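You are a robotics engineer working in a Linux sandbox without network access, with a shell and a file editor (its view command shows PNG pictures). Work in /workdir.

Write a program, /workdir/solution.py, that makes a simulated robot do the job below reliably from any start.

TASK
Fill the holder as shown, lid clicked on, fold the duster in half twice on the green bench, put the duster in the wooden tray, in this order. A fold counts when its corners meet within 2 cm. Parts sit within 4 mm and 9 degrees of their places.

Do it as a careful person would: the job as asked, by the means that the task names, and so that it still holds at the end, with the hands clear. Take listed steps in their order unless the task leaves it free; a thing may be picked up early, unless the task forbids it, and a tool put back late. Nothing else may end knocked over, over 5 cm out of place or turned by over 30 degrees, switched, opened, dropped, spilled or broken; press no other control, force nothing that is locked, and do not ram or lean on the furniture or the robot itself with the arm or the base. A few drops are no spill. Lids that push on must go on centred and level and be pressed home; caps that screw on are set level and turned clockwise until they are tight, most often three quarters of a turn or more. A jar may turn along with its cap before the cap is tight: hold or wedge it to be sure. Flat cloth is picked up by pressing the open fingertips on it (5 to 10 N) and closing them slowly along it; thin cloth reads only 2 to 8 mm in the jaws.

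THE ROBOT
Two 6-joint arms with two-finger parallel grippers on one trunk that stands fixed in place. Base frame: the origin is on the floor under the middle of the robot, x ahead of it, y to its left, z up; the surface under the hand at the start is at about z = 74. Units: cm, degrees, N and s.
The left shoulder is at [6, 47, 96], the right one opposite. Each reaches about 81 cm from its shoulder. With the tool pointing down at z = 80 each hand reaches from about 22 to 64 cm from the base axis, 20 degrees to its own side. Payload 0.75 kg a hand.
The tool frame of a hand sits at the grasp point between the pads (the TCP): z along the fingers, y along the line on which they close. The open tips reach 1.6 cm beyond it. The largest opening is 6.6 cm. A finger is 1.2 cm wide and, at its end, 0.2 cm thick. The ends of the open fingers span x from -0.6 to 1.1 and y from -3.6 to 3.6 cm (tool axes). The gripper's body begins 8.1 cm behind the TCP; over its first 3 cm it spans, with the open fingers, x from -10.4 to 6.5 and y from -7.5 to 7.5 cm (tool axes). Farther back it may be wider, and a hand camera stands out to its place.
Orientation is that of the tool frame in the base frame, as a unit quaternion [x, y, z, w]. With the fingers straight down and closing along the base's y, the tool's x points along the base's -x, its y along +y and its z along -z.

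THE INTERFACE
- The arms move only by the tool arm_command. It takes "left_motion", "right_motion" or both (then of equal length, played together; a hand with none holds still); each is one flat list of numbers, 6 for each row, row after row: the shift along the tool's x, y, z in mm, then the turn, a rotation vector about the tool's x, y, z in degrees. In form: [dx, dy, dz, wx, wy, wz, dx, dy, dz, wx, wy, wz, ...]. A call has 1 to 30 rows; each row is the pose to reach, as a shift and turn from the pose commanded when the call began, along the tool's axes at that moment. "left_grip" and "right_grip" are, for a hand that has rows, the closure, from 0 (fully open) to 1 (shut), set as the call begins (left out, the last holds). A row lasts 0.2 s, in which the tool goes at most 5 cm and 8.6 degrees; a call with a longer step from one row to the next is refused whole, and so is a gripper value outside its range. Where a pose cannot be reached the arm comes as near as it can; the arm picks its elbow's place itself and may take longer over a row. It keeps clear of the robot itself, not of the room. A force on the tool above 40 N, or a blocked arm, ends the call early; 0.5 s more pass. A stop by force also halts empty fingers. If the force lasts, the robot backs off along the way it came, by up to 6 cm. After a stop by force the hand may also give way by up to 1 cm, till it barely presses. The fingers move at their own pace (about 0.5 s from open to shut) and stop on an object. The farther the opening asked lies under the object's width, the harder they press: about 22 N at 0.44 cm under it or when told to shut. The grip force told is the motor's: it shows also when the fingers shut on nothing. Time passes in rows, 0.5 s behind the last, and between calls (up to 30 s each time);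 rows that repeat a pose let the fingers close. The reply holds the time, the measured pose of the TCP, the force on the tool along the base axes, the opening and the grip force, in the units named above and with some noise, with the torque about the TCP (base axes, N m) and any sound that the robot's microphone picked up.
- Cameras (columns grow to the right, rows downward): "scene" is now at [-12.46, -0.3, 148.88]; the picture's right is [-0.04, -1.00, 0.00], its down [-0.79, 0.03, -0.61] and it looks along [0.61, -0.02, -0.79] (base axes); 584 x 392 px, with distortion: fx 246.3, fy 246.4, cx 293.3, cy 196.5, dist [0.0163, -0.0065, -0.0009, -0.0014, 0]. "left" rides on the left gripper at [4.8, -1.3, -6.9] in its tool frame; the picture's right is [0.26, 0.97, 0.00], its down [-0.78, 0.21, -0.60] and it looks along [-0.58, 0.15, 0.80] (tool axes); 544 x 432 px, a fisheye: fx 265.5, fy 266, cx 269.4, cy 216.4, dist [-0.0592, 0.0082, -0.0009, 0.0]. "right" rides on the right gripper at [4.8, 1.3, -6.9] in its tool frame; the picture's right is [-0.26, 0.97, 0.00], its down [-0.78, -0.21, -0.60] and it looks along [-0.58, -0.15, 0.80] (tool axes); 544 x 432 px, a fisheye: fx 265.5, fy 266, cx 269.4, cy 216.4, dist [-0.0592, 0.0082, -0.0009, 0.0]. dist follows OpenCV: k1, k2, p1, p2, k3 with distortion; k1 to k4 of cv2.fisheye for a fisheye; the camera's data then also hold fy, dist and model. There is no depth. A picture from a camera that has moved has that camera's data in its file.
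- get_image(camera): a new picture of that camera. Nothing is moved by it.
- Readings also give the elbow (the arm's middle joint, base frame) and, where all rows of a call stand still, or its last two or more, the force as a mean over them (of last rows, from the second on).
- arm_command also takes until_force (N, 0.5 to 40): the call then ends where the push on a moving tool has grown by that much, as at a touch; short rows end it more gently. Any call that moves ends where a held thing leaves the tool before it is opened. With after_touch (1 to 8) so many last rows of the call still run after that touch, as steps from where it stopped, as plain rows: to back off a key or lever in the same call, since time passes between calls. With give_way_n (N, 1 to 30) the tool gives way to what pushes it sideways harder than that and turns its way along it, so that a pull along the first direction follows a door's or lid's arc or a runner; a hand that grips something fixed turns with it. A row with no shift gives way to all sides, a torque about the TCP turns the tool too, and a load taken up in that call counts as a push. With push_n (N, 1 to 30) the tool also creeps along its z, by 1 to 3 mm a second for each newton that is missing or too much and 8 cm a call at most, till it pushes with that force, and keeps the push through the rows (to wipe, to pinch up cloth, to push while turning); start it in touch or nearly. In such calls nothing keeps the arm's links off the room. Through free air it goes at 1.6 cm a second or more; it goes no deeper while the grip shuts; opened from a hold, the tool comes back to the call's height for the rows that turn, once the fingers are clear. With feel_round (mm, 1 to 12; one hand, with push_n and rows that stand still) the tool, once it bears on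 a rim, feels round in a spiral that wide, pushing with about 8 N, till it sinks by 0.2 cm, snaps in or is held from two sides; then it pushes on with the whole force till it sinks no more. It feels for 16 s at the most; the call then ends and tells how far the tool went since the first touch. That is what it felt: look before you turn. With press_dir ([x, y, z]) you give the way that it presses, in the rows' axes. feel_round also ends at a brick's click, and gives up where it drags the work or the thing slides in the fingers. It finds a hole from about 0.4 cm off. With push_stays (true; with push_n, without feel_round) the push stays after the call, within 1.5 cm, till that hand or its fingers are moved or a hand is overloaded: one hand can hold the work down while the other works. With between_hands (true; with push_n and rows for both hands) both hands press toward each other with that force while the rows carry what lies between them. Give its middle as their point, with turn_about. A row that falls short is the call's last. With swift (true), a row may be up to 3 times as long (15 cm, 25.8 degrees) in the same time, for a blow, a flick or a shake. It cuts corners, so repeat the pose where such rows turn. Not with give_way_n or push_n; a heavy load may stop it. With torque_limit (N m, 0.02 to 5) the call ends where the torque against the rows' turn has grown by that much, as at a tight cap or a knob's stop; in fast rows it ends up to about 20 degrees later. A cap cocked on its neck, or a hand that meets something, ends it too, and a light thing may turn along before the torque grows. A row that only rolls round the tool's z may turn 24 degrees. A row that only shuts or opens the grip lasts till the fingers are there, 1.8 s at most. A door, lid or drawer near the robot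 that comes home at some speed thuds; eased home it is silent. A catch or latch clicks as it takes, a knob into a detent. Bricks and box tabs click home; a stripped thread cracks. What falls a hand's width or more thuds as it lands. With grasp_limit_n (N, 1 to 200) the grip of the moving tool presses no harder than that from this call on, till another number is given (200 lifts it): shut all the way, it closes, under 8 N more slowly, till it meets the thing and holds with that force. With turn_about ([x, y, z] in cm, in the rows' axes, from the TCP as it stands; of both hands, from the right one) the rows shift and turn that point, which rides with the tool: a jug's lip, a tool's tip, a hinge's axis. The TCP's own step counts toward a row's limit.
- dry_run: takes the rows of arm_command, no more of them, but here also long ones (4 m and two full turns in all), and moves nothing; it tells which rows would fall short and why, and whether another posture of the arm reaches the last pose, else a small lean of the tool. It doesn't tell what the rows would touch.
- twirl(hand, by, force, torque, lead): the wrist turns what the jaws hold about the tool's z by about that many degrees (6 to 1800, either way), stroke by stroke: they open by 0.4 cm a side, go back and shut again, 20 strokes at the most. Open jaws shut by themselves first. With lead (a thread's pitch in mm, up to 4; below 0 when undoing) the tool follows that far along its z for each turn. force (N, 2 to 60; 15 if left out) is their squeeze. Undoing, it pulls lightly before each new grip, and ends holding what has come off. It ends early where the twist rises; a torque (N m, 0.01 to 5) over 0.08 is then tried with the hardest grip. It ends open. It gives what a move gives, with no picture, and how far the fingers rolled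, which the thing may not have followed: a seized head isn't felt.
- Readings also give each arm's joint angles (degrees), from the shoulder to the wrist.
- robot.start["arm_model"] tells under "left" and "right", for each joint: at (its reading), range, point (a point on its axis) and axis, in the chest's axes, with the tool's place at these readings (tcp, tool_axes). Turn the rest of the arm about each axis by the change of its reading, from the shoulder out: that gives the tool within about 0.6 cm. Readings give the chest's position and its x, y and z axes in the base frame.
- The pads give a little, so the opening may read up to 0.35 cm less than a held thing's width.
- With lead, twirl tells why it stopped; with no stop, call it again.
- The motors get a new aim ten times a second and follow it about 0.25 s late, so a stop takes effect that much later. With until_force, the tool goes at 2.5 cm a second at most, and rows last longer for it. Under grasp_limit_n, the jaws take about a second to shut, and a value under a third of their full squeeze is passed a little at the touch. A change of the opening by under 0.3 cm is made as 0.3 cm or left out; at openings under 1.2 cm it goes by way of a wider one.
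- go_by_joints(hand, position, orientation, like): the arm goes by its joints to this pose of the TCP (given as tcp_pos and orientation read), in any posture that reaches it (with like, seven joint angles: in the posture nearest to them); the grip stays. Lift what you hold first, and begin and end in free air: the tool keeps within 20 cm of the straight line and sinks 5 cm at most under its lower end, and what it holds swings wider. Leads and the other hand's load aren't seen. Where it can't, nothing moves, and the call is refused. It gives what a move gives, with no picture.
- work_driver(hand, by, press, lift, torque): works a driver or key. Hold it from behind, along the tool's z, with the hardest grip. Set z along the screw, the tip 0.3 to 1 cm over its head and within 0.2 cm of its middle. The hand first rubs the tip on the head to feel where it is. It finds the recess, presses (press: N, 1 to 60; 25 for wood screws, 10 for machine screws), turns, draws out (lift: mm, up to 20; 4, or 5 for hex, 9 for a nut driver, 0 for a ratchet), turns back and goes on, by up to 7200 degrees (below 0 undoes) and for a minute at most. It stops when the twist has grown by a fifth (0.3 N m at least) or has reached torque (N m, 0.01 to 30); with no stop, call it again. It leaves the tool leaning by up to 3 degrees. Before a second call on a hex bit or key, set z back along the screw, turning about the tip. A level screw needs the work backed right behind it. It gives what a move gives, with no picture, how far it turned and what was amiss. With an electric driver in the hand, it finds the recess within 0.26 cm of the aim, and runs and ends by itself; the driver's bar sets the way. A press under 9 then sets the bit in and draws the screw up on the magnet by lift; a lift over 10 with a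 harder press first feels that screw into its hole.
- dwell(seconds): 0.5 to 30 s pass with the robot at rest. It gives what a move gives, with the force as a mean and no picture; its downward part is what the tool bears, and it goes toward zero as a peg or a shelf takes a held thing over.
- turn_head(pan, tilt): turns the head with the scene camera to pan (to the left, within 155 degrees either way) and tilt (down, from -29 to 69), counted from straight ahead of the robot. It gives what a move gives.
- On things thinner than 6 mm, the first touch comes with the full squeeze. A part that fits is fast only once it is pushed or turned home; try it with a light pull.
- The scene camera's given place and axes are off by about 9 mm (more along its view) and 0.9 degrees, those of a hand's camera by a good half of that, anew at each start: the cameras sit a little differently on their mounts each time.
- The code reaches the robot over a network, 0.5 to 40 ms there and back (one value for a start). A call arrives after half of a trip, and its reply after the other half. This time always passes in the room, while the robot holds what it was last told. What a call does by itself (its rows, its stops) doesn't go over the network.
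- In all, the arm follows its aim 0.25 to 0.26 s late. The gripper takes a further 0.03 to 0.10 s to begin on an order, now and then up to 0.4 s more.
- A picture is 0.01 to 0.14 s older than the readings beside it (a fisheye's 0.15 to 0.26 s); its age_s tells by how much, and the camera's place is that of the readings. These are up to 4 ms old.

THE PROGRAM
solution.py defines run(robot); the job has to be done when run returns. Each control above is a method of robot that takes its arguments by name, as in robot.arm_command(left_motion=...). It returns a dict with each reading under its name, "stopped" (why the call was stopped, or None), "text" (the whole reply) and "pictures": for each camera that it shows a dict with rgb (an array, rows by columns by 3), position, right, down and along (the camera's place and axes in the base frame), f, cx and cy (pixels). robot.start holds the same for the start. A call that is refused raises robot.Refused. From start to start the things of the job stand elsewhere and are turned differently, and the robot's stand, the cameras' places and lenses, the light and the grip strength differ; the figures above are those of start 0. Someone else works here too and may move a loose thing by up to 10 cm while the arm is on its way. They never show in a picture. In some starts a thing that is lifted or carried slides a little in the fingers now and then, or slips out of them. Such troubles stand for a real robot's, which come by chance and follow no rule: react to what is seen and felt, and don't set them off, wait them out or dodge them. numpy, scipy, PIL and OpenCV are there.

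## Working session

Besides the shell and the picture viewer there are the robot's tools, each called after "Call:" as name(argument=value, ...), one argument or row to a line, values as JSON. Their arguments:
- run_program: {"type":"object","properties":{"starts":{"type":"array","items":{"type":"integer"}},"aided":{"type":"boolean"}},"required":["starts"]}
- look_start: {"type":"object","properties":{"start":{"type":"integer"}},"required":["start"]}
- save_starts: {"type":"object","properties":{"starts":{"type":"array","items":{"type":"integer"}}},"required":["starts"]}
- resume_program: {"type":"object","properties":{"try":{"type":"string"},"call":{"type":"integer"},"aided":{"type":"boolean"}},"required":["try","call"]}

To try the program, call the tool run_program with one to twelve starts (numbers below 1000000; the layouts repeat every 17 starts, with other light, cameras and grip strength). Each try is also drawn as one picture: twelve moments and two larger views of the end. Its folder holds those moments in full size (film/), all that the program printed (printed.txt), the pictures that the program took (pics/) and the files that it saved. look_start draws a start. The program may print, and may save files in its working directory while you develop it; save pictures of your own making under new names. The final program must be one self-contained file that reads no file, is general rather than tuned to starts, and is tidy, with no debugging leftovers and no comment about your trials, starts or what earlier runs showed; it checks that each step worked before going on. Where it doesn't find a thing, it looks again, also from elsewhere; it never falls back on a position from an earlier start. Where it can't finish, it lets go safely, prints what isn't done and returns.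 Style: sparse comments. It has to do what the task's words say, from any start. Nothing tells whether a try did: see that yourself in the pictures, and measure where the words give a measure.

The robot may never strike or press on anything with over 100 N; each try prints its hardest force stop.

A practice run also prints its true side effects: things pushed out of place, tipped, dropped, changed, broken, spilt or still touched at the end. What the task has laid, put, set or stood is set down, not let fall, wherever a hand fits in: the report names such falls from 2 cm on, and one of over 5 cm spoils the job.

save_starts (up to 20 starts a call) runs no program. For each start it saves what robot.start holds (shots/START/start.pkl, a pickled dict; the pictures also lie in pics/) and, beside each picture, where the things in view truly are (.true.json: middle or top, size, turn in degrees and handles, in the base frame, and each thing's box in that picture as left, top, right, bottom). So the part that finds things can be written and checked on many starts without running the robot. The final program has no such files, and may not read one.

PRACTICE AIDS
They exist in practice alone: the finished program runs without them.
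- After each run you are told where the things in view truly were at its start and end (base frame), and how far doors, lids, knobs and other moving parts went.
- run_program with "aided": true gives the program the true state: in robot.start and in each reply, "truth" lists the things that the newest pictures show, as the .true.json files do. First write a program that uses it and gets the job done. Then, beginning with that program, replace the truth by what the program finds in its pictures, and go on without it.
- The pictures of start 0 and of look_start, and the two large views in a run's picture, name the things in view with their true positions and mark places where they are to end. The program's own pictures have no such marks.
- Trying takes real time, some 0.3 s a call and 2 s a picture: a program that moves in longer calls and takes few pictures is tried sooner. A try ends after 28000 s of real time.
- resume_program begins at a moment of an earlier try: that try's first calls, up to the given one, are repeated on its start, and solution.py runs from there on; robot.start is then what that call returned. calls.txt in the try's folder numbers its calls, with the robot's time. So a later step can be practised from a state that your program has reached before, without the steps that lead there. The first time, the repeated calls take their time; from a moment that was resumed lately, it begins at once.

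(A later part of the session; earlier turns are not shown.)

```bash
cd /workdir; cat src/vision.py
```

```text
# ---------------------------------------------------------------- pictures

# Ranges of log(red/green), log(green/blue) and log(green), each counted from the bench's own colour.
COLOURS = {
    "green": ((-0.2, 0.07), (-0.12, 0.12), (-0.8, 0.5)),
    "yellow": ((0.12, 0.5), (0.27, 3.0), (-0.3, 2.0)),
    "red": ((0.4, 3.0), (-0.25, 0.08), (-2.0, 0.6)),
    "walnut": ((0.22, 0.5), (-0.08, 0.1), (-0.65, 0.2)),
    "umber": ((0.2, 0.6), (-0.1, 0.22), (-3.0, -0.6)),
    "amber": ((0.45, 1.0), (0.22, 1.5), (-1.3, 0.2)),
    "cream": ((0.11, 0.32), (-0.03, 0.26), (-0.4, 2.0)),
    "straw": ((0.18, 0.4), (0.2, 0.48), (-0.6, 2.0)),
    "beech": ((0.3, 0.56), (0.1, 0.32), (-1.1, 0.7)),
    "black": ((0.0, 0.26), (-0.22, 0.12), (-3.0, -0.85)),
    "grey": ((0.04, 0.2), (-0.26, -0.08), (-1.3, 0.3)),
    "paper": ((0.06, 0.32), (-0.3, -0.03), (0.25, 2.0)),
}

# The finger on the +y side with the jaws shut: corners of its sections, from the tip to the carriage.
FINGER = [((-0.19, 0.78), (0.0, 0.23), TIP), ((-1.45, 1.5), (0.33, 1.85), -1.8), ((-2.15, 1.9), (0.52, 2.55), -3.75),
          ((-2.5, 2.75), (0.6, 2.7), -4.7), ((-2.6, 2.9), (0.6, 2.7), -5.3), ((-2.1, 2.2), (0.6, 2.7), -6.6)]
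FINGER_LINES = [((-0.19, -0.01, TIP), (-1.8, 0.43, -2.8), (0, 1, 0)),
                ((0.77, 0.23, TIP), (1.68, 2.11, -2.8), (-0.5, -1, 0)),
                ((-0.15, -0.01, TIP), (0.8, -0.01, TIP), (0, 0, -1))]


def sample(image, pixels, how=cv2.INTER_LINEAR):
    flat = np.asarray(pixels, np.float32).reshape(-1, 2)
    grid = np.zeros((len(flat) // 512 + 1, 512, 2), np.float32)
    grid.reshape(-1, 2)[:len(flat)] = flat
    values = cv2.remap(image, grid, None, how).reshape(-1, *image.shape[2:])
    return values[:len(flat)].reshape(pixels.shape[:-1] + image.shape[2:])


class View:
    """One picture, with its lens, its colours and the pixels that the hand leaves free."""

    def __init__(self, picture, arm=None):
        self.lens = picture
        self.told = self.pose = camera_pose(picture)
        self.arm = arm
        rgb = np.ascontiguousarray(picture["rgb"], np.uint8)
        lab = cv2.cvtColor(rgb.astype(np.float32) / 255, cv2.COLOR_RGB2LAB)
        self.lab = cv2.GaussianBlur(lab * np.float32([1.5, 1.5, 1.5]), (0, 0), 0.6)
        logs = np.log(cv2.GaussianBlur(rgb.astype(np.float32), (0, 0), 0.7) + 12)
        self.tones = np.dstack([logs[..., 0] - logs[..., 1], logs[..., 1] - logs[..., 2], logs[..., 1]])
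        self.maps = {}
        self.lit = np.ones(rgb.shape[:2], np.uint8)
        if arm:
            self.width, self.q = arm.width, arm.q
            rows, columns = np.indices(self.lit.shape)
            radius = np.hypot(columns - picture["cx"], rows - picture["cy"])
            rim = np.percentile(radius[rgb.max(2) > 45], 99.5)
            self.lit = (radius < rim).astype(np.uint8)
        self.free = self.lit
        self.refresh()
        self.tones -= self.bench_tone()

    def refresh(self):
        if not self.arm:
            return
        self.tool = self.arm.forward(self.q + self.arm.offsets)
        self.pose = self.tool @ self.arm.eye
        hidden = np.zeros_like(self.lit)
        for side in (-1, 1):
            rings = [np.array([[x, side * (y + self.width / 2), z] for x in xs for y in ys]) for xs, ys, z in FINGER]
            for a, b in zip(rings, rings[1:]):
                for s in np.arange(4) / 4:
                    piece = np.r_[a + s * (b - a), a + (s + 0.25) * (b - a)]
                    cv2.fillConvexPoly(hidden, cv2.convexHull(self.project(self.tool(piece)).astype(np.int32)), 1)
        self.free = self.lit & (1 - cv2.dilate(hidden, np.ones((7, 7), np.uint8)))

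    def bench_tone(self):
        spots = np.mgrid[25:95:0.7, -65:65:0.7, BENCH:BENCH + 1].reshape(3, -1).T
        pixels = self.project(spots)
        tones = sample(self.tones, pixels[self.sees(pixels)])
        if len(tones) < 50:
            tones = self.tones[self.free > 0]
        unlike = tones[:, 0] + np.maximum(0, np.abs(tones[:, 1] - 0.17) - 0.15) + np.maximum(0, 4.2 - tones[:, 2])
        tone = np.median(tones[unlike <= np.percentile(unlike, 12)], 0)
        for _ in range(4):
            near = (np.abs(tones - tone) < (0.07, 0.07, 0.5)).all(1)
            tone = np.median(tones[near], 0) if near.any() else tone
        return tone

    def project(self, points):
        x, y, z = np.moveaxis((points - self.pose.p) @ self.pose.R, -1, 0)
        k = self.lens["dist"]
        if self.lens["model"] == "fisheye":
            radius = np.hypot(x, y) + 1e-9
            angle = np.minimum(np.arctan2(radius, z), 1.8)
            a2 = angle * angle
            gain = angle * (1 + a2 * (k[0] + a2 * (k[1] + a2 * (k[2] + a2 * k[3])))) / radius
            x, y = x * gain, y * gain
        else:
            z = np.maximum(z, 0.5 * np.hypot(x, y))
            x, y = x / z, y / z
            r2 = x * x + y * y
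            gain = 1 + r2 * (k[0] + r2 * k[1])
            x, y = (x * gain + 2 * k[2] * x * y + k[3] * (r2 + 2 * x * x),
                    y * gain + 2 * k[3] * x * y + k[2] * (r2 + 2 * y * y))
        return np.stack([x * self.lens["f"] + self.lens["cx"], y * self.lens["fy"] + self.lens["cy"]], -1)

    def on_plane(self, points, z):
        """Where the lines of sight through the points meet the level z."""
        rays = points - self.pose.p
        return self.pose.p + rays * (z - self.pose.p[2]) / rays[..., 2:]

    def sees(self, pixels):
        return sample(self.free, pixels, cv2.INTER_NEAREST) > 0

    def likeness(self, colours):
        """How well each pixel fits one of the colours named, from 0 to 1."""
        if colours not in self.maps:
            fits = []
            for name in colours.split():
                low, high = np.float32(COLOURS[name]).T
                beyond = np.maximum(0, np.maximum(low - self.tones, self.tones - high)) / np.float32([0.045, 0.05, 0.15])
                fits.append(np.exp(-(beyond ** 2).sum(2)))
            self.maps[colours] = np.max(fits, 0)
        return self.maps[colours]


# ---------------------------------------------------------------- shapes

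class Body:
    """A rigid thing. Its surface is given as points, its edges as points with the face beside them."""

    symmetry = halo = last_seen = None
    channels = (1.0, 1.0, 1.0)

    def __init__(self, name):
        self.name = name
        self.pose = None
        self.skin_rows, self.edge_rows, self.colours = [], [], []

    def colour_index(self, colours):
        if colours not in self.colours:
            self.colours.append(colours)
        return self.colours.index(colours)

    def add_skin(self, points, normals, colours):
        index = np.full(len(points), self.colour_index(colours))
        self.skin_rows.append(np.c_[points, np.broadcast_to(normals, points.shape), index])

    def add_edge(self, points, tangents, inward, normals, colours):
        vectors = [np.broadcast_to(v, points.shape) for v in (tangents, inward, normals)]
        self.edge_rows.append(np.column_stack([points, *vectors, np.full(len(points), self.colour_index(colours))]))

    def add_border(self, corners, normal, colours, spacing, sign=1):
        """Straight edges round a face, or with sign -1 round a hole in it."""
        corners = np.array(corners, float)
        for a, b in zip(corners, np.roll(corners, -1, 0)):
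            n = max(2, int(np.linalg.norm(b - a) / spacing))
            inward = unit(np.cross(normal, b - a))
            inward *= sign * np.sign(inward @ (corners.mean(0) - a))
            self.add_edge(a + np.outer((np.arange(n) + 1) / (n + 1), b - a), unit(b - a), inward, normal, colours)

    def add_block(self, half_x, half_y, height, top, sides, spacing):
        foot = np.array([[half_x, half_y, 0], [-half_x, half_y, 0], [-half_x, -half_y, 0], [half_x, -half_y, 0]])
        self.add_border(foot + height * UP, UP, top, spacing)
        for a, b in zip(foot, np.roll(foot, -1, 0)) if sides else ():
            self.add_border([a, b, b + height * UP, a + height * UP], unit(a + b), sides, spacing)

    def finish(self):
        self.skin, self.edges = np.vstack(self.skin_rows), np.vstack(self.edge_rows)

    def contour(self, eye):
        """The edges seen from eye, in the body's own frame."""
        facing = (unit(eye - self.edges[:, :3]) * self.edges[:, 9:12]).sum(1)
        return self.edges[facing > 0.12]

    def surround(self, R, rays):
        """Points just outside the outline, where the bench is expected to show."""
        if self.halo is not None:
            return self.halo @ R.T
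        axis = R[:, 2]
        across = unit(np.cross(axis, rays))[:, None]
        ahead = unit(np.cross(rays, across[:, 0]))[:, None]
        levels = np.linspace(0, self.height, 5)[:, None] * axis
        wide = 1.2 * self.radius + 0.5
        long = wide * np.abs(rays @ axis)[:, None, None] + 0.5
        return np.concatenate([levels + wide * across, levels - wide * across,
                               levels[-1] + long * ahead, levels[0] - long * ahead], 1)

    def depth_outside(self, points):
        """Roughly how far points in the body's own frame lie outside it."""
        across = np.abs(points[..., :2]) - self.half
        along = np.abs(points[..., 2] - self.height / 2) - self.height / 2
        beyond = np.concatenate([across, along[..., None]], -1)
        return np.linalg.norm(np.maximum(beyond, 0), axis=-1) + np.minimum(beyond.max(-1), 0)

    def solid(self):
        """Points all through the body."""
        r = self.radius
        points = np.mgrid[-r:r:7j, -r:r:7j, 0:self.height:9j].reshape(3, -1).T
        return points[self.depth_outside(points) < 0.25]

    def hides(self, points, eye):
        rays = points[:, None] + unit(eye - points)[:, None] * (0.2 + 16 * np.linspace(0, 1, 36)[:, None] ** 1.6)
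        return (self.depth_outside(self.pose.inverse()(rays)) < -0.04).any(1)


def ring(n):
    angles = (np.arange(n) + 0.5) * 2 * np.pi / n
    out = np.c_[np.cos(angles), np.sin(angles), np.zeros(n)]
    return out, np.cross(UP, out)


class Turned(Body):
    """A round thing, from its profile: rows of radius, height and the colours up to the next row."""

    def __init__(self, name, profile):
        super().__init__(name)
        self.radii, self.levels = np.array([row[:2] for row in profile], float).T
        self.radius, self.height = self.radii.max(), self.levels.max()
        self.bands = []
        for i, (r0, z0, colours) in enumerate(profile[:-1]):
            if not colours:
                continue
            r1, z1 = profile[i + 1][:2]
            length = np.hypot(r1 - r0, z1 - z0)
            dr, dz = (r1 - r0) / length, (z1 - z0) / length
            self.bands.append((r0, z0, dr, dz, length, self.colour_index(colours)))
            for r, z, sign, neighbour in ((r0, z0, 1, profile[i - 1]), (r1, z1, -1, profile[i + 1])):
                if r > 0 and neighbour[2] != colours:
                    out, along = ring(int(12 + 14 * r))
                    self.add_edge(r * out + z * UP, along, sign * (dr * out + dz * UP), dz * out - dr * UP, colours)
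            n = int(np.ceil(length / 1.0))
            for s in (np.arange(n) + 0.5) * length / n:
                out = ring(int(4 + 4 * (r0 + s * dr)))[0]
                self.add_skin((r0 + s * dr) * out + (z0 + s * dz) * UP, dz * out - dr * UP, colours)
        self.finish()

    def contour(self, eye):
        rows = [super().contour(eye)]
        for r0, z0, dr, dz, length, index in self.bands:
            cosine = (r0 + dr * (eye[2] - z0) / (dz + 1e-9)) / np.hypot(*eye[:2])
            if abs(cosine) > 0.92 or length < 0.6:
                continue
            s = np.arange(0.2, length - 0.1, 0.3)[:, None]
            for angle in np.arctan2(eye[1], eye[0]) + np.array([-1, 1]) * np.arccos(cosine):
                out = np.array([np.cos(angle), np.sin(angle), 0])
                normal, along = dz * out - dr * UP, dr * out + dz * UP
                rest = np.tile(np.r_[along, -normal, normal, index], (len(s), 1))
                rows.append(np.c_[r0 * out + z0 * UP + s * along, rest])
        return np.vstack(rows)

    def depth_outside(self, points):
        z = points[..., 2]
        across = np.hypot(points[..., 0], points[..., 1]) - np.interp(z, self.levels[:-1], self.radii[:-1])
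        along = np.abs(z - self.height / 2) - self.height / 2
        return np.hypot(np.maximum(across, 0), np.maximum(along, 0)) + np.minimum(np.maximum(across, along), 0)


class Eased(Body):
    """A square block with rounded edges, given by their centre lines; only its outline is sharp enough to fit."""

    symmetry = 90

    def add_rounds(self, points, tangent, faces, colours):
        for yaw in range(0, 360, 90):
            R = turn([0, 0, yaw])
            self.add_edge(np.array(points) @ R.T, R @ tangent, R @ faces[0], R @ faces[1], colours)

    def contour(self, eye):
        rows = self.edges
        ray = unit(eye - rows[:, :3])
        outline = (ray * rows[:, 6:9]).sum(1) * (ray * rows[:, 9:12]).sum(1) < 0
        rows, out = rows[outline], unit(np.cross(rows[:, 3:6], ray))[outline]
        out *= np.sign((out * (rows[:, 6:9] + rows[:, 9:12])).sum(1))[:, None]
        points = rows[:, :3] - self.depth_outside(rows[:, :3])[:, None] * out
        return np.c_[points, rows[:, 3:6], -out, out, rows[:, 12]]


class Stick(Eased):
    half, radius, height = (0.8, 0.8), 0.8, 6.2

    def __init__(self, name, colours):
        super().__init__(name)
        self.add_rounds([[0.62, 0.62, z] for z in np.arange(0.4, 5.9, 0.25)], UP, (AHEAD, LEFT), colours)
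        for z, face in ((0.18, -UP), (6.02, UP)):
            self.add_rounds([[0.62, y, z] for y in np.linspace(-0.5, 0.5, 7)], LEFT, (AHEAD, face), colours)
        side = np.array([[0.8, y, z] for y in (-0.35, 0.35) for z in np.arange(0.6, 6, 1.0)])
        for yaw in range(0, 360, 90):
            self.add_skin(side @ turn([0, 0, yaw]).T, turn([0, 0, yaw]) @ AHEAD, colours)
        self.add_skin(0.45 * ring(4)[0] + self.height * UP, UP, colours)
        self.finish()


class Holder(Body):
    """The block's +y end has the tin's socket; its +x side is the far one in the leaflet."""

    symmetry, half, height = 360, (4.0, 11.5), 2.38
    sockets = {"tin": (0, 7.6, 2.7), "bottle": (0, 0.8, 1.9), "brush": (0, -4.6, 1.5),
               "pale stick": (-2.1, -9.4, 0.9), "dark stick": (2.1, -9.4, 0.9)}

    def __init__(self):
        super().__init__("holder")
        self.add_block(*self.half, self.height, "walnut", None, 0.4)
        top = np.mgrid[-3.3:3.4:1.1, -10.8:10.9:1.2, self.height:self.height + 1].reshape(3, -1).T
        for name, (x, y, r) in self.sockets.items():
            centre = np.array([x, y, self.height])
            if "stick" in name:
                self.add_border(centre + r * 2 ** 0.5 * ring(4)[0], UP, "walnut", 0.25, -1)
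            else:
                out, along = ring(int(12 + 14 * r))
                self.add_edge(centre + r * out, along, out, UP, "walnut")
            self.add_skin(centre + 0.5 * r * ring(10)[0], UP, "umber walnut" if r > 2 else "umber")
            top = top[np.linalg.norm(top - centre, axis=1) > r + 0.4]
        self.add_skin(top, UP, "walnut")
        self.finish()
        self.halo = halo(4.9, 12.4, self.height)


class Tray(Eased):
    half, height, floor = (12.5, 12.5), 3.0, 0.5
    channels = (0.0, 1.3, 0.0)

    def __init__(self):
        super().__init__("tray")
        for x, z, face in ((12.22, 2.7, UP), (11.93, 0.54, -UP)):
            self.add_rounds([[x, y, z] for y in np.linspace(-10.5, 10.5, 31)], LEFT, (AHEAD, face), "beech walnut umber")
        self.add_skin(np.mgrid[-11.5:11.6:2.3, -11.5:11.6:2.3, 2.5:3].reshape(3, -1).T, UP, "beech umber walnut")
        self.finish()
        self.halo = halo(14.0, 14.0, 1.5)


class Leaflet(Body):
    """An A3 card that leans back; its frame lies in the middle of its foot."""

    slope, height = np.array([0.451, 0.0, 0.892]), 26.6

    def __init__(self):
        super().__init__("leaflet")
        normal, side = np.array([-0.892, 0.0, 0.451]), np.array([0.0, 1.0, 0.0])
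        corners = [21 * side, -21 * side, 29.7 * self.slope - 21 * side, 29.7 * self.slope + 21 * side]
        self.add_border(corners, normal, "paper", 1.0)
        self.add_skin(np.array([s * self.slope + y * side for s in (1, 2, 9, 16, 28) for y in range(-20, 21, 2)]), normal, "paper")
        self.finish()
        self.halo = np.array([[-1.5, y, 0] for y in range(-20, 21, 2)] + [[x, y, 0] for x in range(0, 12) for y in (-23, 23)])

    def depth_outside(self, points):
        x, y, z = np.moveaxis(points, -1, 0)
        return np.max([0.451 * z - 0.892 * x, np.abs(y) - 21, z - self.height], 0)


def halo(half_x, half_y, z):
    """Points just outside a block, where the bench is expected to show."""
    xs, ys = np.arange(-half_x, half_x, 1.0), np.arange(-half_y, half_y, 1.0)
    return np.array([[s * x, s * half_y, z] for x in xs for s in (-1, 1)] + [[s * half_x, s * y, z] for y in ys for s in (-1, 1)])


class Fingers(Body):
    """The outline of both fingers, in the tool frame."""

    def __init__(self, width):
        super().__init__("fingers")
        for side in (-1, 1):
            for a, b, inward in FINGER_LINES:
                a, b = (np.array([x, side * (y + width / 2), z]) for x, y, z in (a, b))
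                n = int(5 * np.linalg.norm(b - a))
                points = a + np.outer((np.arange(n) + 1) / (n + 1), b - a)
                self.add_edge(points, unit(b - a), np.multiply(inward, (1, side, 1)), UP, "black grey")
        self.edges = np.vstack(self.edge_rows)

    def contour(self, eye):
        return self.edges


def make_parts():
    return [
        Turned("tin", [(2.6, 0, None), (2.6, 1.27, "red beech"), (2.6, 2.9, None), (2.6, 4.05, None),
                       (2.35, 4.2, "yellow"), (0, 4.2, None)]),
        Turned("lid", [(2.85, -0.05, "red"), (2.85, 1.04, None), (2.75, 1.2, "red walnut"), (0, 1.2, None)]),
        Turned("bottle", [(1.8, 0.15, "umber black amber"), (1.8, 1.95, "cream"), (1.8, 5.22, "amber"),
                          (1.8, 6.0, "amber"), (0.85, 7.5, None), (1.02, 7.8, "black"), (1.02, 9.35, None),
                          (1.0, 9.4, "grey black"), (0, 9.4, None)]),
        Turned("brush", [(1.38, 0.2, "beech umber"), (1.4, 2.35, "beech umber"), (0.84, 5.05, "beech umber"),
                         (1.11, 6.58, None), (1.11, 8.22, "cream straw"), (1.39, 11.2, "cream"), (0, 11.2, None)]),
        Stick("dark stick", "umber walnut"),
        Stick("pale stick", "straw cream"),
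    ]


# ---------------------------------------------------------------- finding and fitting

def appearance(body, R, places, views, others=()):
    """For each place: how well the body shows there, turned by R (1 at best), and how much of it is in view."""
    points, normals, index = body.skin[:, :3] @ R.T, body.skin[:, 3:6] @ R.T, body.skin[:, 6]
    gains, weights = np.zeros(len(places)), np.zeros(len(places))
    for view in views:
        free = view.free & (1 - covered(view, others))
        ray = unit(view.pose.p - places - points.mean(0))
        facing = np.maximum(ray @ normals.T - 0.1, 0)
        pixels = view.project(places[:, None] + points)
        weight = facing * sample(free, pixels, cv2.INTER_NEAREST) / (facing.sum(1)[:, None] + 1e-6)
        fit = np.zeros(weight.shape)
        for i, colours in enumerate(body.colours):
            fit[:, index == i] = sample(view.likeness(colours), pixels[:, index == i])
        share = weight.sum(1)
        pixels = view.project(places[:, None] + body.surround(R, ray))
        around = sample(free, pixels, cv2.INTER_NEAREST)
        clutter = (around * (1 - sample(view.likeness("green"), pixels))).sum(1)
        gains += (weight * (2 * fit - 1)).sum(1) - 0.7 * share * (clutter + 0.5) / (around.sum(1) + 1)
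        weights += share
    return gains / (weights + 0.15 * len(views) ** 0.5), weights


def covered(view, bodies):
    mask = np.zeros_like(view.free)
    for body in bodies:
        points = body.pose(np.r_[body.skin[:, :3], body.edges[:, :3]])
        cv2.fillConvexPoly(mask, cv2.convexHull(view.project(points).astype(np.int32)), 1)
    return mask


def search(body, views, xs, ys, turns, z=BENCH, others=()):
    """The best score and pose of the body on a grid of places, for any of the rotations given."""
    places = np.array([[x, y, z] for x in xs for y in ys])
    best = (-np.inf, None)
    for R in turns:
        scores = appearance(body, R, places, views, others)[0]
        if scores.max() > best[0]:
            best = (scores.max(), Pose(places[scores.argmax()], R))
    return best


def spun(body, pose, yaw):
    """The pose turned about the upright through the body's middle."""
    middle = body.height / 2 * UP
    R = turn([0, 0, yaw]) @ pose.R
    return Pose(pose(middle) - R @ middle, R)


def search_near(body, views, pose, reach, step, yaws=(0,), others=()):
    offsets = np.arange(-reach, reach + step / 2, step)
    found = [search(body, views, p.p[0] + offsets, p.p[1] + offsets, [p.R], p.p[2], others)
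             for p in (spun(body, pose, yaw) for yaw in yaws)]
    return max(found, key=lambda pair: pair[0])


def best_fit(fits):
    return max(fits, key=lambda fit: fit.merit)


def match_edges(body, pose, view, reach, others):
    """Pairs the body's visible edge points with the picture's edges within reach pixels."""
    rows = body.contour(pose.inverse()(view.pose.p))
    points = pose(rows[:, :3])
    pixels = view.project(points)
    own = isinstance(body, Fingers)
    keep = sample(view.lit if own else view.free, pixels, cv2.INTER_NEAREST) > 0
    for other in others:
        keep[keep] = ~other.hides(points[keep], view.pose.p)
    if isinstance(body, Turned):
        before, body.pose = body.pose, pose
        keep[keep] = ~body.hides(points[keep], view.pose.p)
        body.pose = before
    rows, points, pixels = rows[keep], points[keep], pixels[keep]
    along = unit(view.project(points + 0.01 * rows[:, 3:6] @ pose.R.T) - pixels)
    across = np.c_[-along[:, 1], along[:, 0]]
    across *= np.sign((across * (view.project(points + 0.01 * rows[:, 6:9] @ pose.R.T) - pixels)).sum(1))[:, None]
    steps = np.arange(-reach - 1.0, reach + 1.1, 0.5)
    track = pixels[:, None] + across[:, None] * steps[:, None]
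    profile = sum(sample(view.lab, track + k * along[:, None]) for k in (-1.2, 0, 1.2)) / 3
    slope = np.linalg.norm((profile[:, 2:] - profile[:, :-2]) * body.channels, axis=2)
    steps, track = steps[1:-1], track[:, 1:-1]
    fit = np.zeros(slope.shape)
    for i, colours in enumerate(body.colours):
        mine = rows[:, 12] == i
        fit[mine] = sample(view.likeness(colours), track[mine] + 2 * across[mine, None])
    peak = np.zeros(slope.shape, bool)
    peak[:, 1:-1] = (slope[:, 1:-1] >= slope[:, :-2]) & (slope[:, 1:-1] > slope[:, 2:])
    peak &= sample(view.lit if own else view.free, track, cv2.INTER_NEAREST) > 0
    merit = peak * (slope > 3) * np.sqrt(slope) * (0.25 + fit) * np.exp(-0.5 * (steps / reach) ** 2)
    n, i = np.arange(len(rows)), np.clip(merit.argmax(1), 1, len(steps) - 2)
    a, b, c = slope[n, i - 1], slope[n, i], slope[n, i + 1]
    found = merit[n, i] > 0
    offset = steps[i] + 0.25 * (a - c) / np.minimum(a - 2 * b + c, -1e-6)
    weight = np.minimum(b / 10, 1) * (0.3 + 0.7 * fit[n, i])
    return rows[found, :3], (pixels + across * offset[:, None])[found], across[found], weight[found], len(rows)


class Fit:
    """A body's pose fitted to the edges in views; spread is how far it may stray (cm and degrees)."""

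    def __init__(self, body, views, guess, spread, reaches=(6, 4, 2.5, 2), others=(), pivot=(0, 0, 0), start=None):
        stiffness = np.diag(1 / np.square(spread))
        pose = start or guess
        nearest = min(np.linalg.norm(pose(body.edges[:, :3].mean(0)) - view.pose.p) for view in views)
        zoom = 1.0 if isinstance(body, Fingers) else np.clip(14 / nearest, 1.0, 1.6)
        for reach in zoom * np.array(reaches):
            matches = [match_edges(body, pose, view, reach, others) for view in views]
            for _ in range(4):
                J, misses, weights = self.equations(pose, pivot, views, matches)
                scale = max(0.5, reach / 4)
                weights = weights / (1 + (misses / scale) ** 2) / (2.5 * scale) ** 2
                self.information = J.T @ (J * weights[:, None])
                strayed = np.r_[pose(pivot) - guess(pivot), turn_of(pose.R @ guess.R.T)]
                x = -np.linalg.solve(self.information + stiffness, J.T @ (weights * misses) + stiffness @ strayed)
                R = turn(x[3:]) @ pose.R
                pose = Pose(pose(pivot) + x[:3] - R @ pivot, R)
        self.pose = pose
        self.expected = sum(match[4] for match in matches)
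        self.support = (np.abs(misses) < zoom).sum() / max(self.expected, 25)
        self.merit = (1 / (1 + (2 * misses / zoom) ** 2)).sum() / max(self.expected, 25)
        self.doubt = np.sqrt(np.diag(np.linalg.inv(self.information + stiffness)))

    @staticmethod
    def equations(pose, pivot, views, matches):
        blocks = []
        for view, (local, pixels, across, weight, _) in zip(views, matches):
            points = pose(local)
            now = view.project(points)
            slope = np.column_stack([((view.project(points + 1e-3 * e) - now) * across).sum(1) / 1e-3 for e in np.eye(3)])
            spin = np.radians(np.cross(points - pose(pivot), slope))
            blocks.append(np.c_[slope, spin, ((now - pixels) * across).sum(1), weight])
        table = np.vstack(blocks)
        return table[:, :6], table[:, 6], table[:, 7]
```

```bash
cd /workdir; cat src/survey.py src/cell.py
```

```text
# ---------------------------------------------------------------- calibration

def find_eye(view):
    """Sets where the hand camera really sits, from the outline of the open fingers."""
    arm, fingers = view.arm, Fingers(view.width)
    tool = view.pose @ arm.mount.inverse()
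    fits = [Fit(fingers, [view], tool.shifted(tool.R @ (x, y, z)), [0.6] * 3 + [0.3] * 3, (25, 15, 8, 4, 2, 2), pivot=arm.mount.p)
            for x in (-0.6, 0.6) for y in (-0.3, 0.3) for z in (-0.9, 0, 0.9)]
    best = max(fits, key=lambda fit: fit.support)
    best = Fit(fingers, [view], tool, [0.5] * 3 + [0.3] * 3, (2, 2), pivot=arm.mount.p, start=best.pose)
    if best.support > 0.6:
        arm.eye = best.pose.inverse() @ view.pose
    view.refresh()
    return best.support > 0.6


class Sighting:
    """A landmark's pose as one view shows it, with the weight that this deserves."""

    def __init__(self, view, body, fit):
        self.view, self.body = view, body
        self.axes = view.pose.R
        self.camera = fit.pose.inverse() @ view.pose
        self.seen = fit.pose
        play = np.square([0.12] * 3 + [0.15] * 3 if view.arm else [0.03] * 6)
        self.whiten = np.linalg.cholesky(np.linalg.inv(np.linalg.inv(fit.information + 1e-3 * np.eye(6)) + np.diag(play))).T

    def misfit(self, camera, landmark):
        shown, told = self.seen @ self.camera, self.seen @ landmark.inverse() @ camera
        return self.whiten @ np.r_[told.p - shown.p, turn_of(told.R @ shown.R.T)]


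class Survey:
    """Finds the joint offsets and camera errors that make all sightings of the landmarks agree."""

    def __init__(self, arms):
        self.arms = arms
        self.sightings = []
        self.eyes = {arm: arm.eye for arm in arms}
        self.x = np.zeros(12 * len(arms) + 6)
        self.spread = np.r_[np.tile([3, 1.5, 1.5, 4, 2, 4] + [0.1] * 3 + [0.2] * 3, len(arms)), [1.0] * 3 + [0.8] * 3]

    def head_pose(self, view, x=None):
        x = self.x if x is None else x
        return view.told @ Pose().nudged(x[-6:])

    def sight(self, view, body, others=(), rough=False):
        """Adds a sighting of a landmark; with rough, the view may be off by several degrees."""
        guesses = [body.pose]
        if rough:
            found = search_near(body, [view], body.pose, 6, 1.0, range(-12, 13, 4), others)[1]
            guesses = [search_near(body, [view], found, 1, 0.33, (-2, 0, 2), others)[1]]
        spread = [1.5] * 3 + [4.0] * 3 if view.arm else [1.0] * 6
        fits = [Fit(body, [view], guess, spread, reaches, others, guess.inverse()(view.pose.p))
                for guess in guesses for reaches in ((12, 8, 6, 4, 2.5, 2), (5, 4, 3, 2.5, 2))]
        fit = max(fits, key=lambda fit: fit.support)
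        if fit.support < 0.55 or fit.expected < 60:
            return None
        self.sightings.append(Sighting(view, body, fit))
        return fit

    def solve(self):
        bodies = list({sighting.body.name: sighting.body for sighting in self.sightings}.values())
        count = len(self.x)

        def unpack(x):
            hands = {arm: (x[12 * i:12 * i + 6], self.eyes[arm].nudged(x[12 * i + 6:12 * i + 12]))
                     for i, arm in enumerate(self.arms)}
            return hands, {body: standing(*row) for body, row in zip(bodies, x[count:].reshape(-1, 3))}

        def misfits(x):
            hands, places = unpack(x)
            rows = [x[:count] / self.spread]
            for sighting in self.sightings:
                view = sighting.view
                if view.arm:
                    offsets, eye = hands[view.arm]
                    camera = view.arm.forward(view.q + offsets) @ eye
                else:
                    camera = self.head_pose(view, x[:count])
                rows.append(sighting.misfit(camera, places[sighting.body]))
            return np.concatenate(rows)

        x = np.r_[self.x, np.ravel([[*body.pose.p[:2], heading(body.pose.R[:, 0])] for body in bodies])]
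        for scale in (30, 8, 3, 3):
            now = misfits(x)
            J = np.array([(misfits(x + 1e-3 * e) - now) / 1e-3 for e in np.eye(len(x))]).T
            step = np.zeros(len(x))
            for _ in range(6):
                self.sizes = np.linalg.norm((now + J @ step)[count:].reshape(-1, 6), axis=1)
                weights = np.r_[np.ones(count), np.repeat(1 / (1 + (self.sizes / scale) ** 2), 6)]
                step = -np.linalg.solve(J.T @ (J * weights[:, None]), J.T @ (weights * now))
            x = x + step
        self.x = x[:count]
        hands, places = unpack(x)
        for arm in self.arms:
            arm.offsets, arm.eye = hands[arm]
        for body in bodies:
            body.pose = places[body]


# ---------------------------------------------------------------- the bench and what stands on it

HEADROOM = 89.5


def lattice(xs, ys, zs, spacing=1.1):
    axes = [np.linspace(low, high, 1 + int(np.ceil((high - low) / spacing))) for low, high in (xs, ys)]
    return np.array(np.meshgrid(*axes, zs)).reshape(3, -1).T


def hand_points(width):
    """Points over the gripper, its camera and the wrist, in the tool frame."""
    levels = [row[2] for row in FINGER][::-1]
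    xs, ys = (np.array([row[i] for row in FINGER])[::-1] for i in (0, 1))
    finger = np.array([[x, y + width / 2, z] for z in np.arange(TIP, -6.6, -0.68)
                       for x in np.linspace(*(np.interp(z, levels, column) for column in xs.T), 4)
                       for y in (np.interp(z, levels, column) for column in ys.T)])
    rail, lens = lattice((-1.8, 1.9), (-7.7, 7.7), [-7.1, -9.9]), lattice((4, 6.5), (-3, 3), [-6.6])
    bracket, box = lattice((-3.6, -2.5), (-2.6, 2.6), [-8.1]), lattice((-10.8, -5), (-2.7, 2.7), [-9.3])
    return np.vstack([finger, finger * (1, -1, 1), rail, lens, bracket, box, lattice((-11.5, 4), (-3, 3), [-12, -18], 3)])


def lying(part, spot, yaw):
    """The part on its side over spot, its top toward yaw."""
    R = turn([0, 0, yaw]) @ turn([0, 90, 0])
    return Pose(spot + part.radius * UP - part.height / 2 * R[:, 2], R)


def is_lying(pose):
    return pose.R[2, 2] < 0.7


class Cell:
    """What the robot knows of the bench, and the moves that keep clear of it."""

    def __init__(self, robot):
        self.robot = robot
        self.rig = Rig(robot)
        self.holder, self.tray, self.leaflet = Holder(), Tray(), Leaflet()
        self.parts = make_parts()
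        self.seated = []
        self.survey = None

    def bodies(self, *without):
        return [body for body in (self.holder, self.tray, self.leaflet, *self.parts)
                if body.pose is not None and body not in without]

    def look(self, arm=None):
        camera = arm.side if arm else "scene"
        view = View(self.robot.get_image(camera=camera)["pictures"][camera], arm)
        if self.survey and not arm:
            view.pose = self.survey.head_pose(view)
        return view

    def clearance(self, poses, points, *without):
        spots = np.concatenate([pose(points) for pose in poses])
        gaps = [body.depth_outside(body.pose.inverse()(spots)).min() for body in self.bodies(*without)]
        trunk = np.maximum(spots[:, 0] - 22, spots[:, 2] - BENCH - 1.0).min()
        return min([trunk] + gaps)

    def leg(self, arm, q, goal, points, load, floor):
        """A joint path from q up, across and down, at the lowest height over floor that clears everything."""
        start = arm.forward(q + arm.offsets)
        for height in np.arange(max(floor, min(start.p[2], goal.p[2])), 108, 1.0):
            up, over = (pose.at_height(max(height, pose.p[2])) for pose in (start, goal))
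            first, last = arm.posture(up, q) if height > start.p[2] else q, arm.posture(over)
            if first is None or last is None:
                continue
            poses = [arm.forward(first + (last - first) * s + arm.offsets) for s in np.linspace(0, 1, 33)]
            far, spin = 32 * np.max([a.gap(b) for a, b in zip(poses, poses[1:])], 0)
            n = int(np.ceil(max(far / 3.5, spin / 6.5, np.abs(last - first).max() / 6, 1)))
            low = min(pose(points)[:, 2].min() for pose in poses)
            if low > max(BENCH + 1.2, floor - 3.5) and self.clearance(poses, points, load) > 1.3:
                rise = arm.joint_path(line(start, up), q) if height > start.p[2] + 0.3 else []
                fall = arm.joint_path(line(over, goal), last) if height > goal.p[2] + 0.3 else []
                return rise + [first + (last - first) * i / n for i in range(n + 1)] + fall

    def route(self, arm, goal, load, floor):
        """The direct way to goal, else one by a place nearer to the shoulder, where the arm can rise higher."""
        points = hand_points(arm.width)
        if load:
            points = np.r_[points, load.held(load.solid())]
        path = self.leg(arm, arm.q, goal, points, load, floor)
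        for end, yaw in [(end, yaw) for yaw in (0, 35, -35, 70, -70) for end in (goal, arm.pose)]:
            if path:
                return path
            via = end.shifted(11 * turn([0, 0, yaw]) @ unit((arm.shoulder - end.p) * (1, 1, 0)))
            if arm.posture(via) is not None and self.clearance(line(via.at_height(100), via, 1.5), points, load) > 1.3:
                first = self.leg(arm, arm.q, via, points, load, floor)
                second = first and self.leg(arm, first[-1], goal, points, load, floor)
                path = second and first + second
        raise Trouble(f"the {arm.side} hand has no clear way to {goal.p.round(1)}")

    def travel(self, arm, goal, load=None, floor=HEADROOM, **options):
        return self.rig.play({arm: self.route(arm, goal, load, floor)}, **options)

    def vantage(self, arm, spot, yaw=0.0, lean=0.0):
        """Moves to the nearest free pose to the one given, and takes a picture there."""
        back = unit((arm.shoulder - spot) * (1, 1, 0))
        for retreat in (0, 2, -2, 4, -4, 6, -6, 9, -9, 12, 16, 20):
            pose = Pose(spot + retreat * back, downward(yaw, lean))
            if arm.posture(pose) is not None and self.clearance([pose], hand_points(OPEN)) > 2.5:
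                self.travel(arm, pose)
                break
        return self.look(arm)

    def park(self, *arms):
        for arm in arms:
            self.travel(arm, Pose([30, 1.1 * arm.shoulder[1], 102], downward()))

    # ------------------------------------------------------------ first looks

    def find_fixture(self, body, view, xs, ys, yaws):
        others = self.bodies(body)
        score, pose = search(body, [view], xs, ys, [turn([0, 0, yaw]) for yaw in yaws], others=others)
        pose = search_near(body, [view], pose, 1.5, 0.5, range(-6, 7, 2), others)[1]
        fits = [Fit(body, [view], pose, [2, 2, 1.5, 1, 1, 5], reaches) for reaches in ((8, 6, 4, 3, 2, 1.5), (4, 3, 2, 1.5))]
        fit = max(fits, key=lambda fit: fit.support)
        print(body.name, round(score, 2), round(fit.support, 2), fit.pose.p)
        if score > 0.1 and fit.support > 0.5:
            body.pose = standing(*view.on_plane(fit.pose.p, BENCH)[:2], heading(fit.pose.R[:, 0]))

    def take_stock(self):
        rig = self.rig
        unsure = [arm for arm in rig.arms if not find_eye(View(self.robot.start["pictures"][arm.side], arm))]
        self.park(*rig.arms)
        for arm in unsure:
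            find_eye(self.look(arm))
        self.survey = Survey(rig.arms)
        for pan, tilt in ((0, 48), (15, 42), (-15, 55)):
            rig.call("turn_head", pan=pan, tilt=tilt)
            view = self.look()
            if self.holder.pose is None:
                self.find_fixture(self.holder, view, np.arange(30, 76), np.arange(-5, 66), range(-40, 41, 10))
            if self.tray.pose is None:
                self.find_fixture(self.tray, view, np.arange(28, 76, 1.5), np.arange(-72, 10, 1.5), range(-45, 45, 9))
            if self.leaflet.pose is None:
                self.find_fixture(self.leaflet, view, np.arange(45, 105, 1.5), np.arange(-10, 70, 2), range(-36, 37, 6))
            for landmark in self.bodies(self.leaflet):
                self.survey.sight(view, landmark)
            if self.holder.pose and self.tray.pose:
                return view
        raise Trouble("the holder or the tray is not to be seen")

    def calibrate(self, arm, landmark, stations):
        """Looks at a landmark from stations round it (x, y, z, yaw, lean) to learn the arm's errors."""
        views, seen = [], 0
        for x, y, z, yaw, lean in stations:
            views.append(self.vantage(arm, landmark.pose.p + (x, y, z), yaw, lean))
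            fit = self.survey.sight(views[-1], landmark, rough=seen < 3)
            if fit:
                seen += 1
                self.survey.solve()
        print(arm.side, seen, arm.offsets, self.survey.sizes)
        if seen < 3:
            raise Trouble(f"the {arm.side} hand's camera can't make out the {landmark.name}")
        for view in views:
            view.refresh()
        return views

    # ------------------------------------------------------------ loose parts

    def refine(self, part, views, guess, settled=True):
        """How well the views bear out the part near guess, and its pose there (None if they don't)."""
        others = self.bodies(part, self.leaflet)
        fallen = is_lying(guess)
        spread = [0.5, 0.5, 0.2, 0.4, 0.4, 4 if fallen or part.symmetry else 0.01]
        if fallen and not settled:
            spread[2:5] = 0.6, 6, 6
        yaws = (-8, -4, 0, 4, 8) if fallen and not settled else (0,)
        score, pose = search_near(part, views, guess, 0.6, 0.15, yaws, [o for o in others if o in self.parts])
        yaws = range(-45, 45, 15) if part.symmetry and not (fallen or settled) else (0,)
        starts = [guess] + [spun(part, pose, yaw) for yaw in yaws]
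        fit = best_fit(Fit(part, views, start, spread, (5, 3, 2, 2), others, part.height / 2 * UP) for start in starts)
        print("  refine", part.name, score, fit.support, fit.expected, fit.pose.p, fit.pose.R[:, 2] if fallen else heading(fit.pose.R[:, 0]))
        return score + fit.support, fit.pose if score > 0 and fit.support > 0.4 and score + fit.support > 0.8 else None

    def locate(self, part, views):
        """Looks for the part on the bench and on the holder, standing or else lying."""
        part.pose, holder = None, self.holder
        x, y, _ = holder.pose.p
        spots = lattice((max(20, x - 40), x + 20), (y - 38, y + 34), [BENCH], 0.7)
        spots[holder.depth_outside(holder.pose.inverse()(spots + UP)) < 0, 2] += holder.height
        others = self.bodies(holder, self.leaflet)
        for other in others:
            spots = spots[other.depth_outside(other.pose.inverse()(spots + 0.6 * UP)) > 0.6 * part.radius]
        scores = appearance(part, np.eye(3), spots, views)[0]
        found = [self.refine(part, views, Pose(spots[scores.argmax()]), False)]
        if found[0][0] < 1.25 and part.height > part.radius:
            green = np.mean([sample(view.likeness("green"), view.project(spots + part.radius * UP)) for view in views], 0)
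            guesses = []
            for pose in (lying(part, 0, yaw) for yaw in range(0, 360, 12)):
                feet = spots[green < 0.6] + pose.p
                scores = appearance(part, pose.R, feet, views, others)[0]
                guesses.append((-scores.max(), Pose(feet[scores.argmax()], pose.R)))
            found += [self.refine(part, views, guess, False) for _, guess in sorted(guesses, key=lambda pair: pair[0])[:3]]
        pose = max(found, key=lambda pair: pair[0])[1]
        if pose and part.symmetry and is_lying(pose) and part.last_seen is not None:
            # A stick's ends look alike; its foot is the one nearer to where it stood.
            pose = min(pose, spun(part, pose, 180), key=lambda p: np.linalg.norm(p.p - part.last_seen))
        if pose:
            part.pose, part.last_seen = pose, pose.p

    def missing(self, parts, view):
        """Those of the parts that ought to show in the view, but don't."""
        gone = []
        for part in parts:
            others = [other for other in self.bodies(part) if other in self.parts]
            share = appearance(part, part.pose.R, part.pose.p[None], [view], others)[1][0]
            score = search_near(part, [view], part.pose, 0.6, 0.3, others=others)[0]
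            print("    review", part.name, share, score) if share > 0.3 and score < 0.3 else None
            if share > 0.4 and score < 0.0:
                gone.append(part)
        return gone
```

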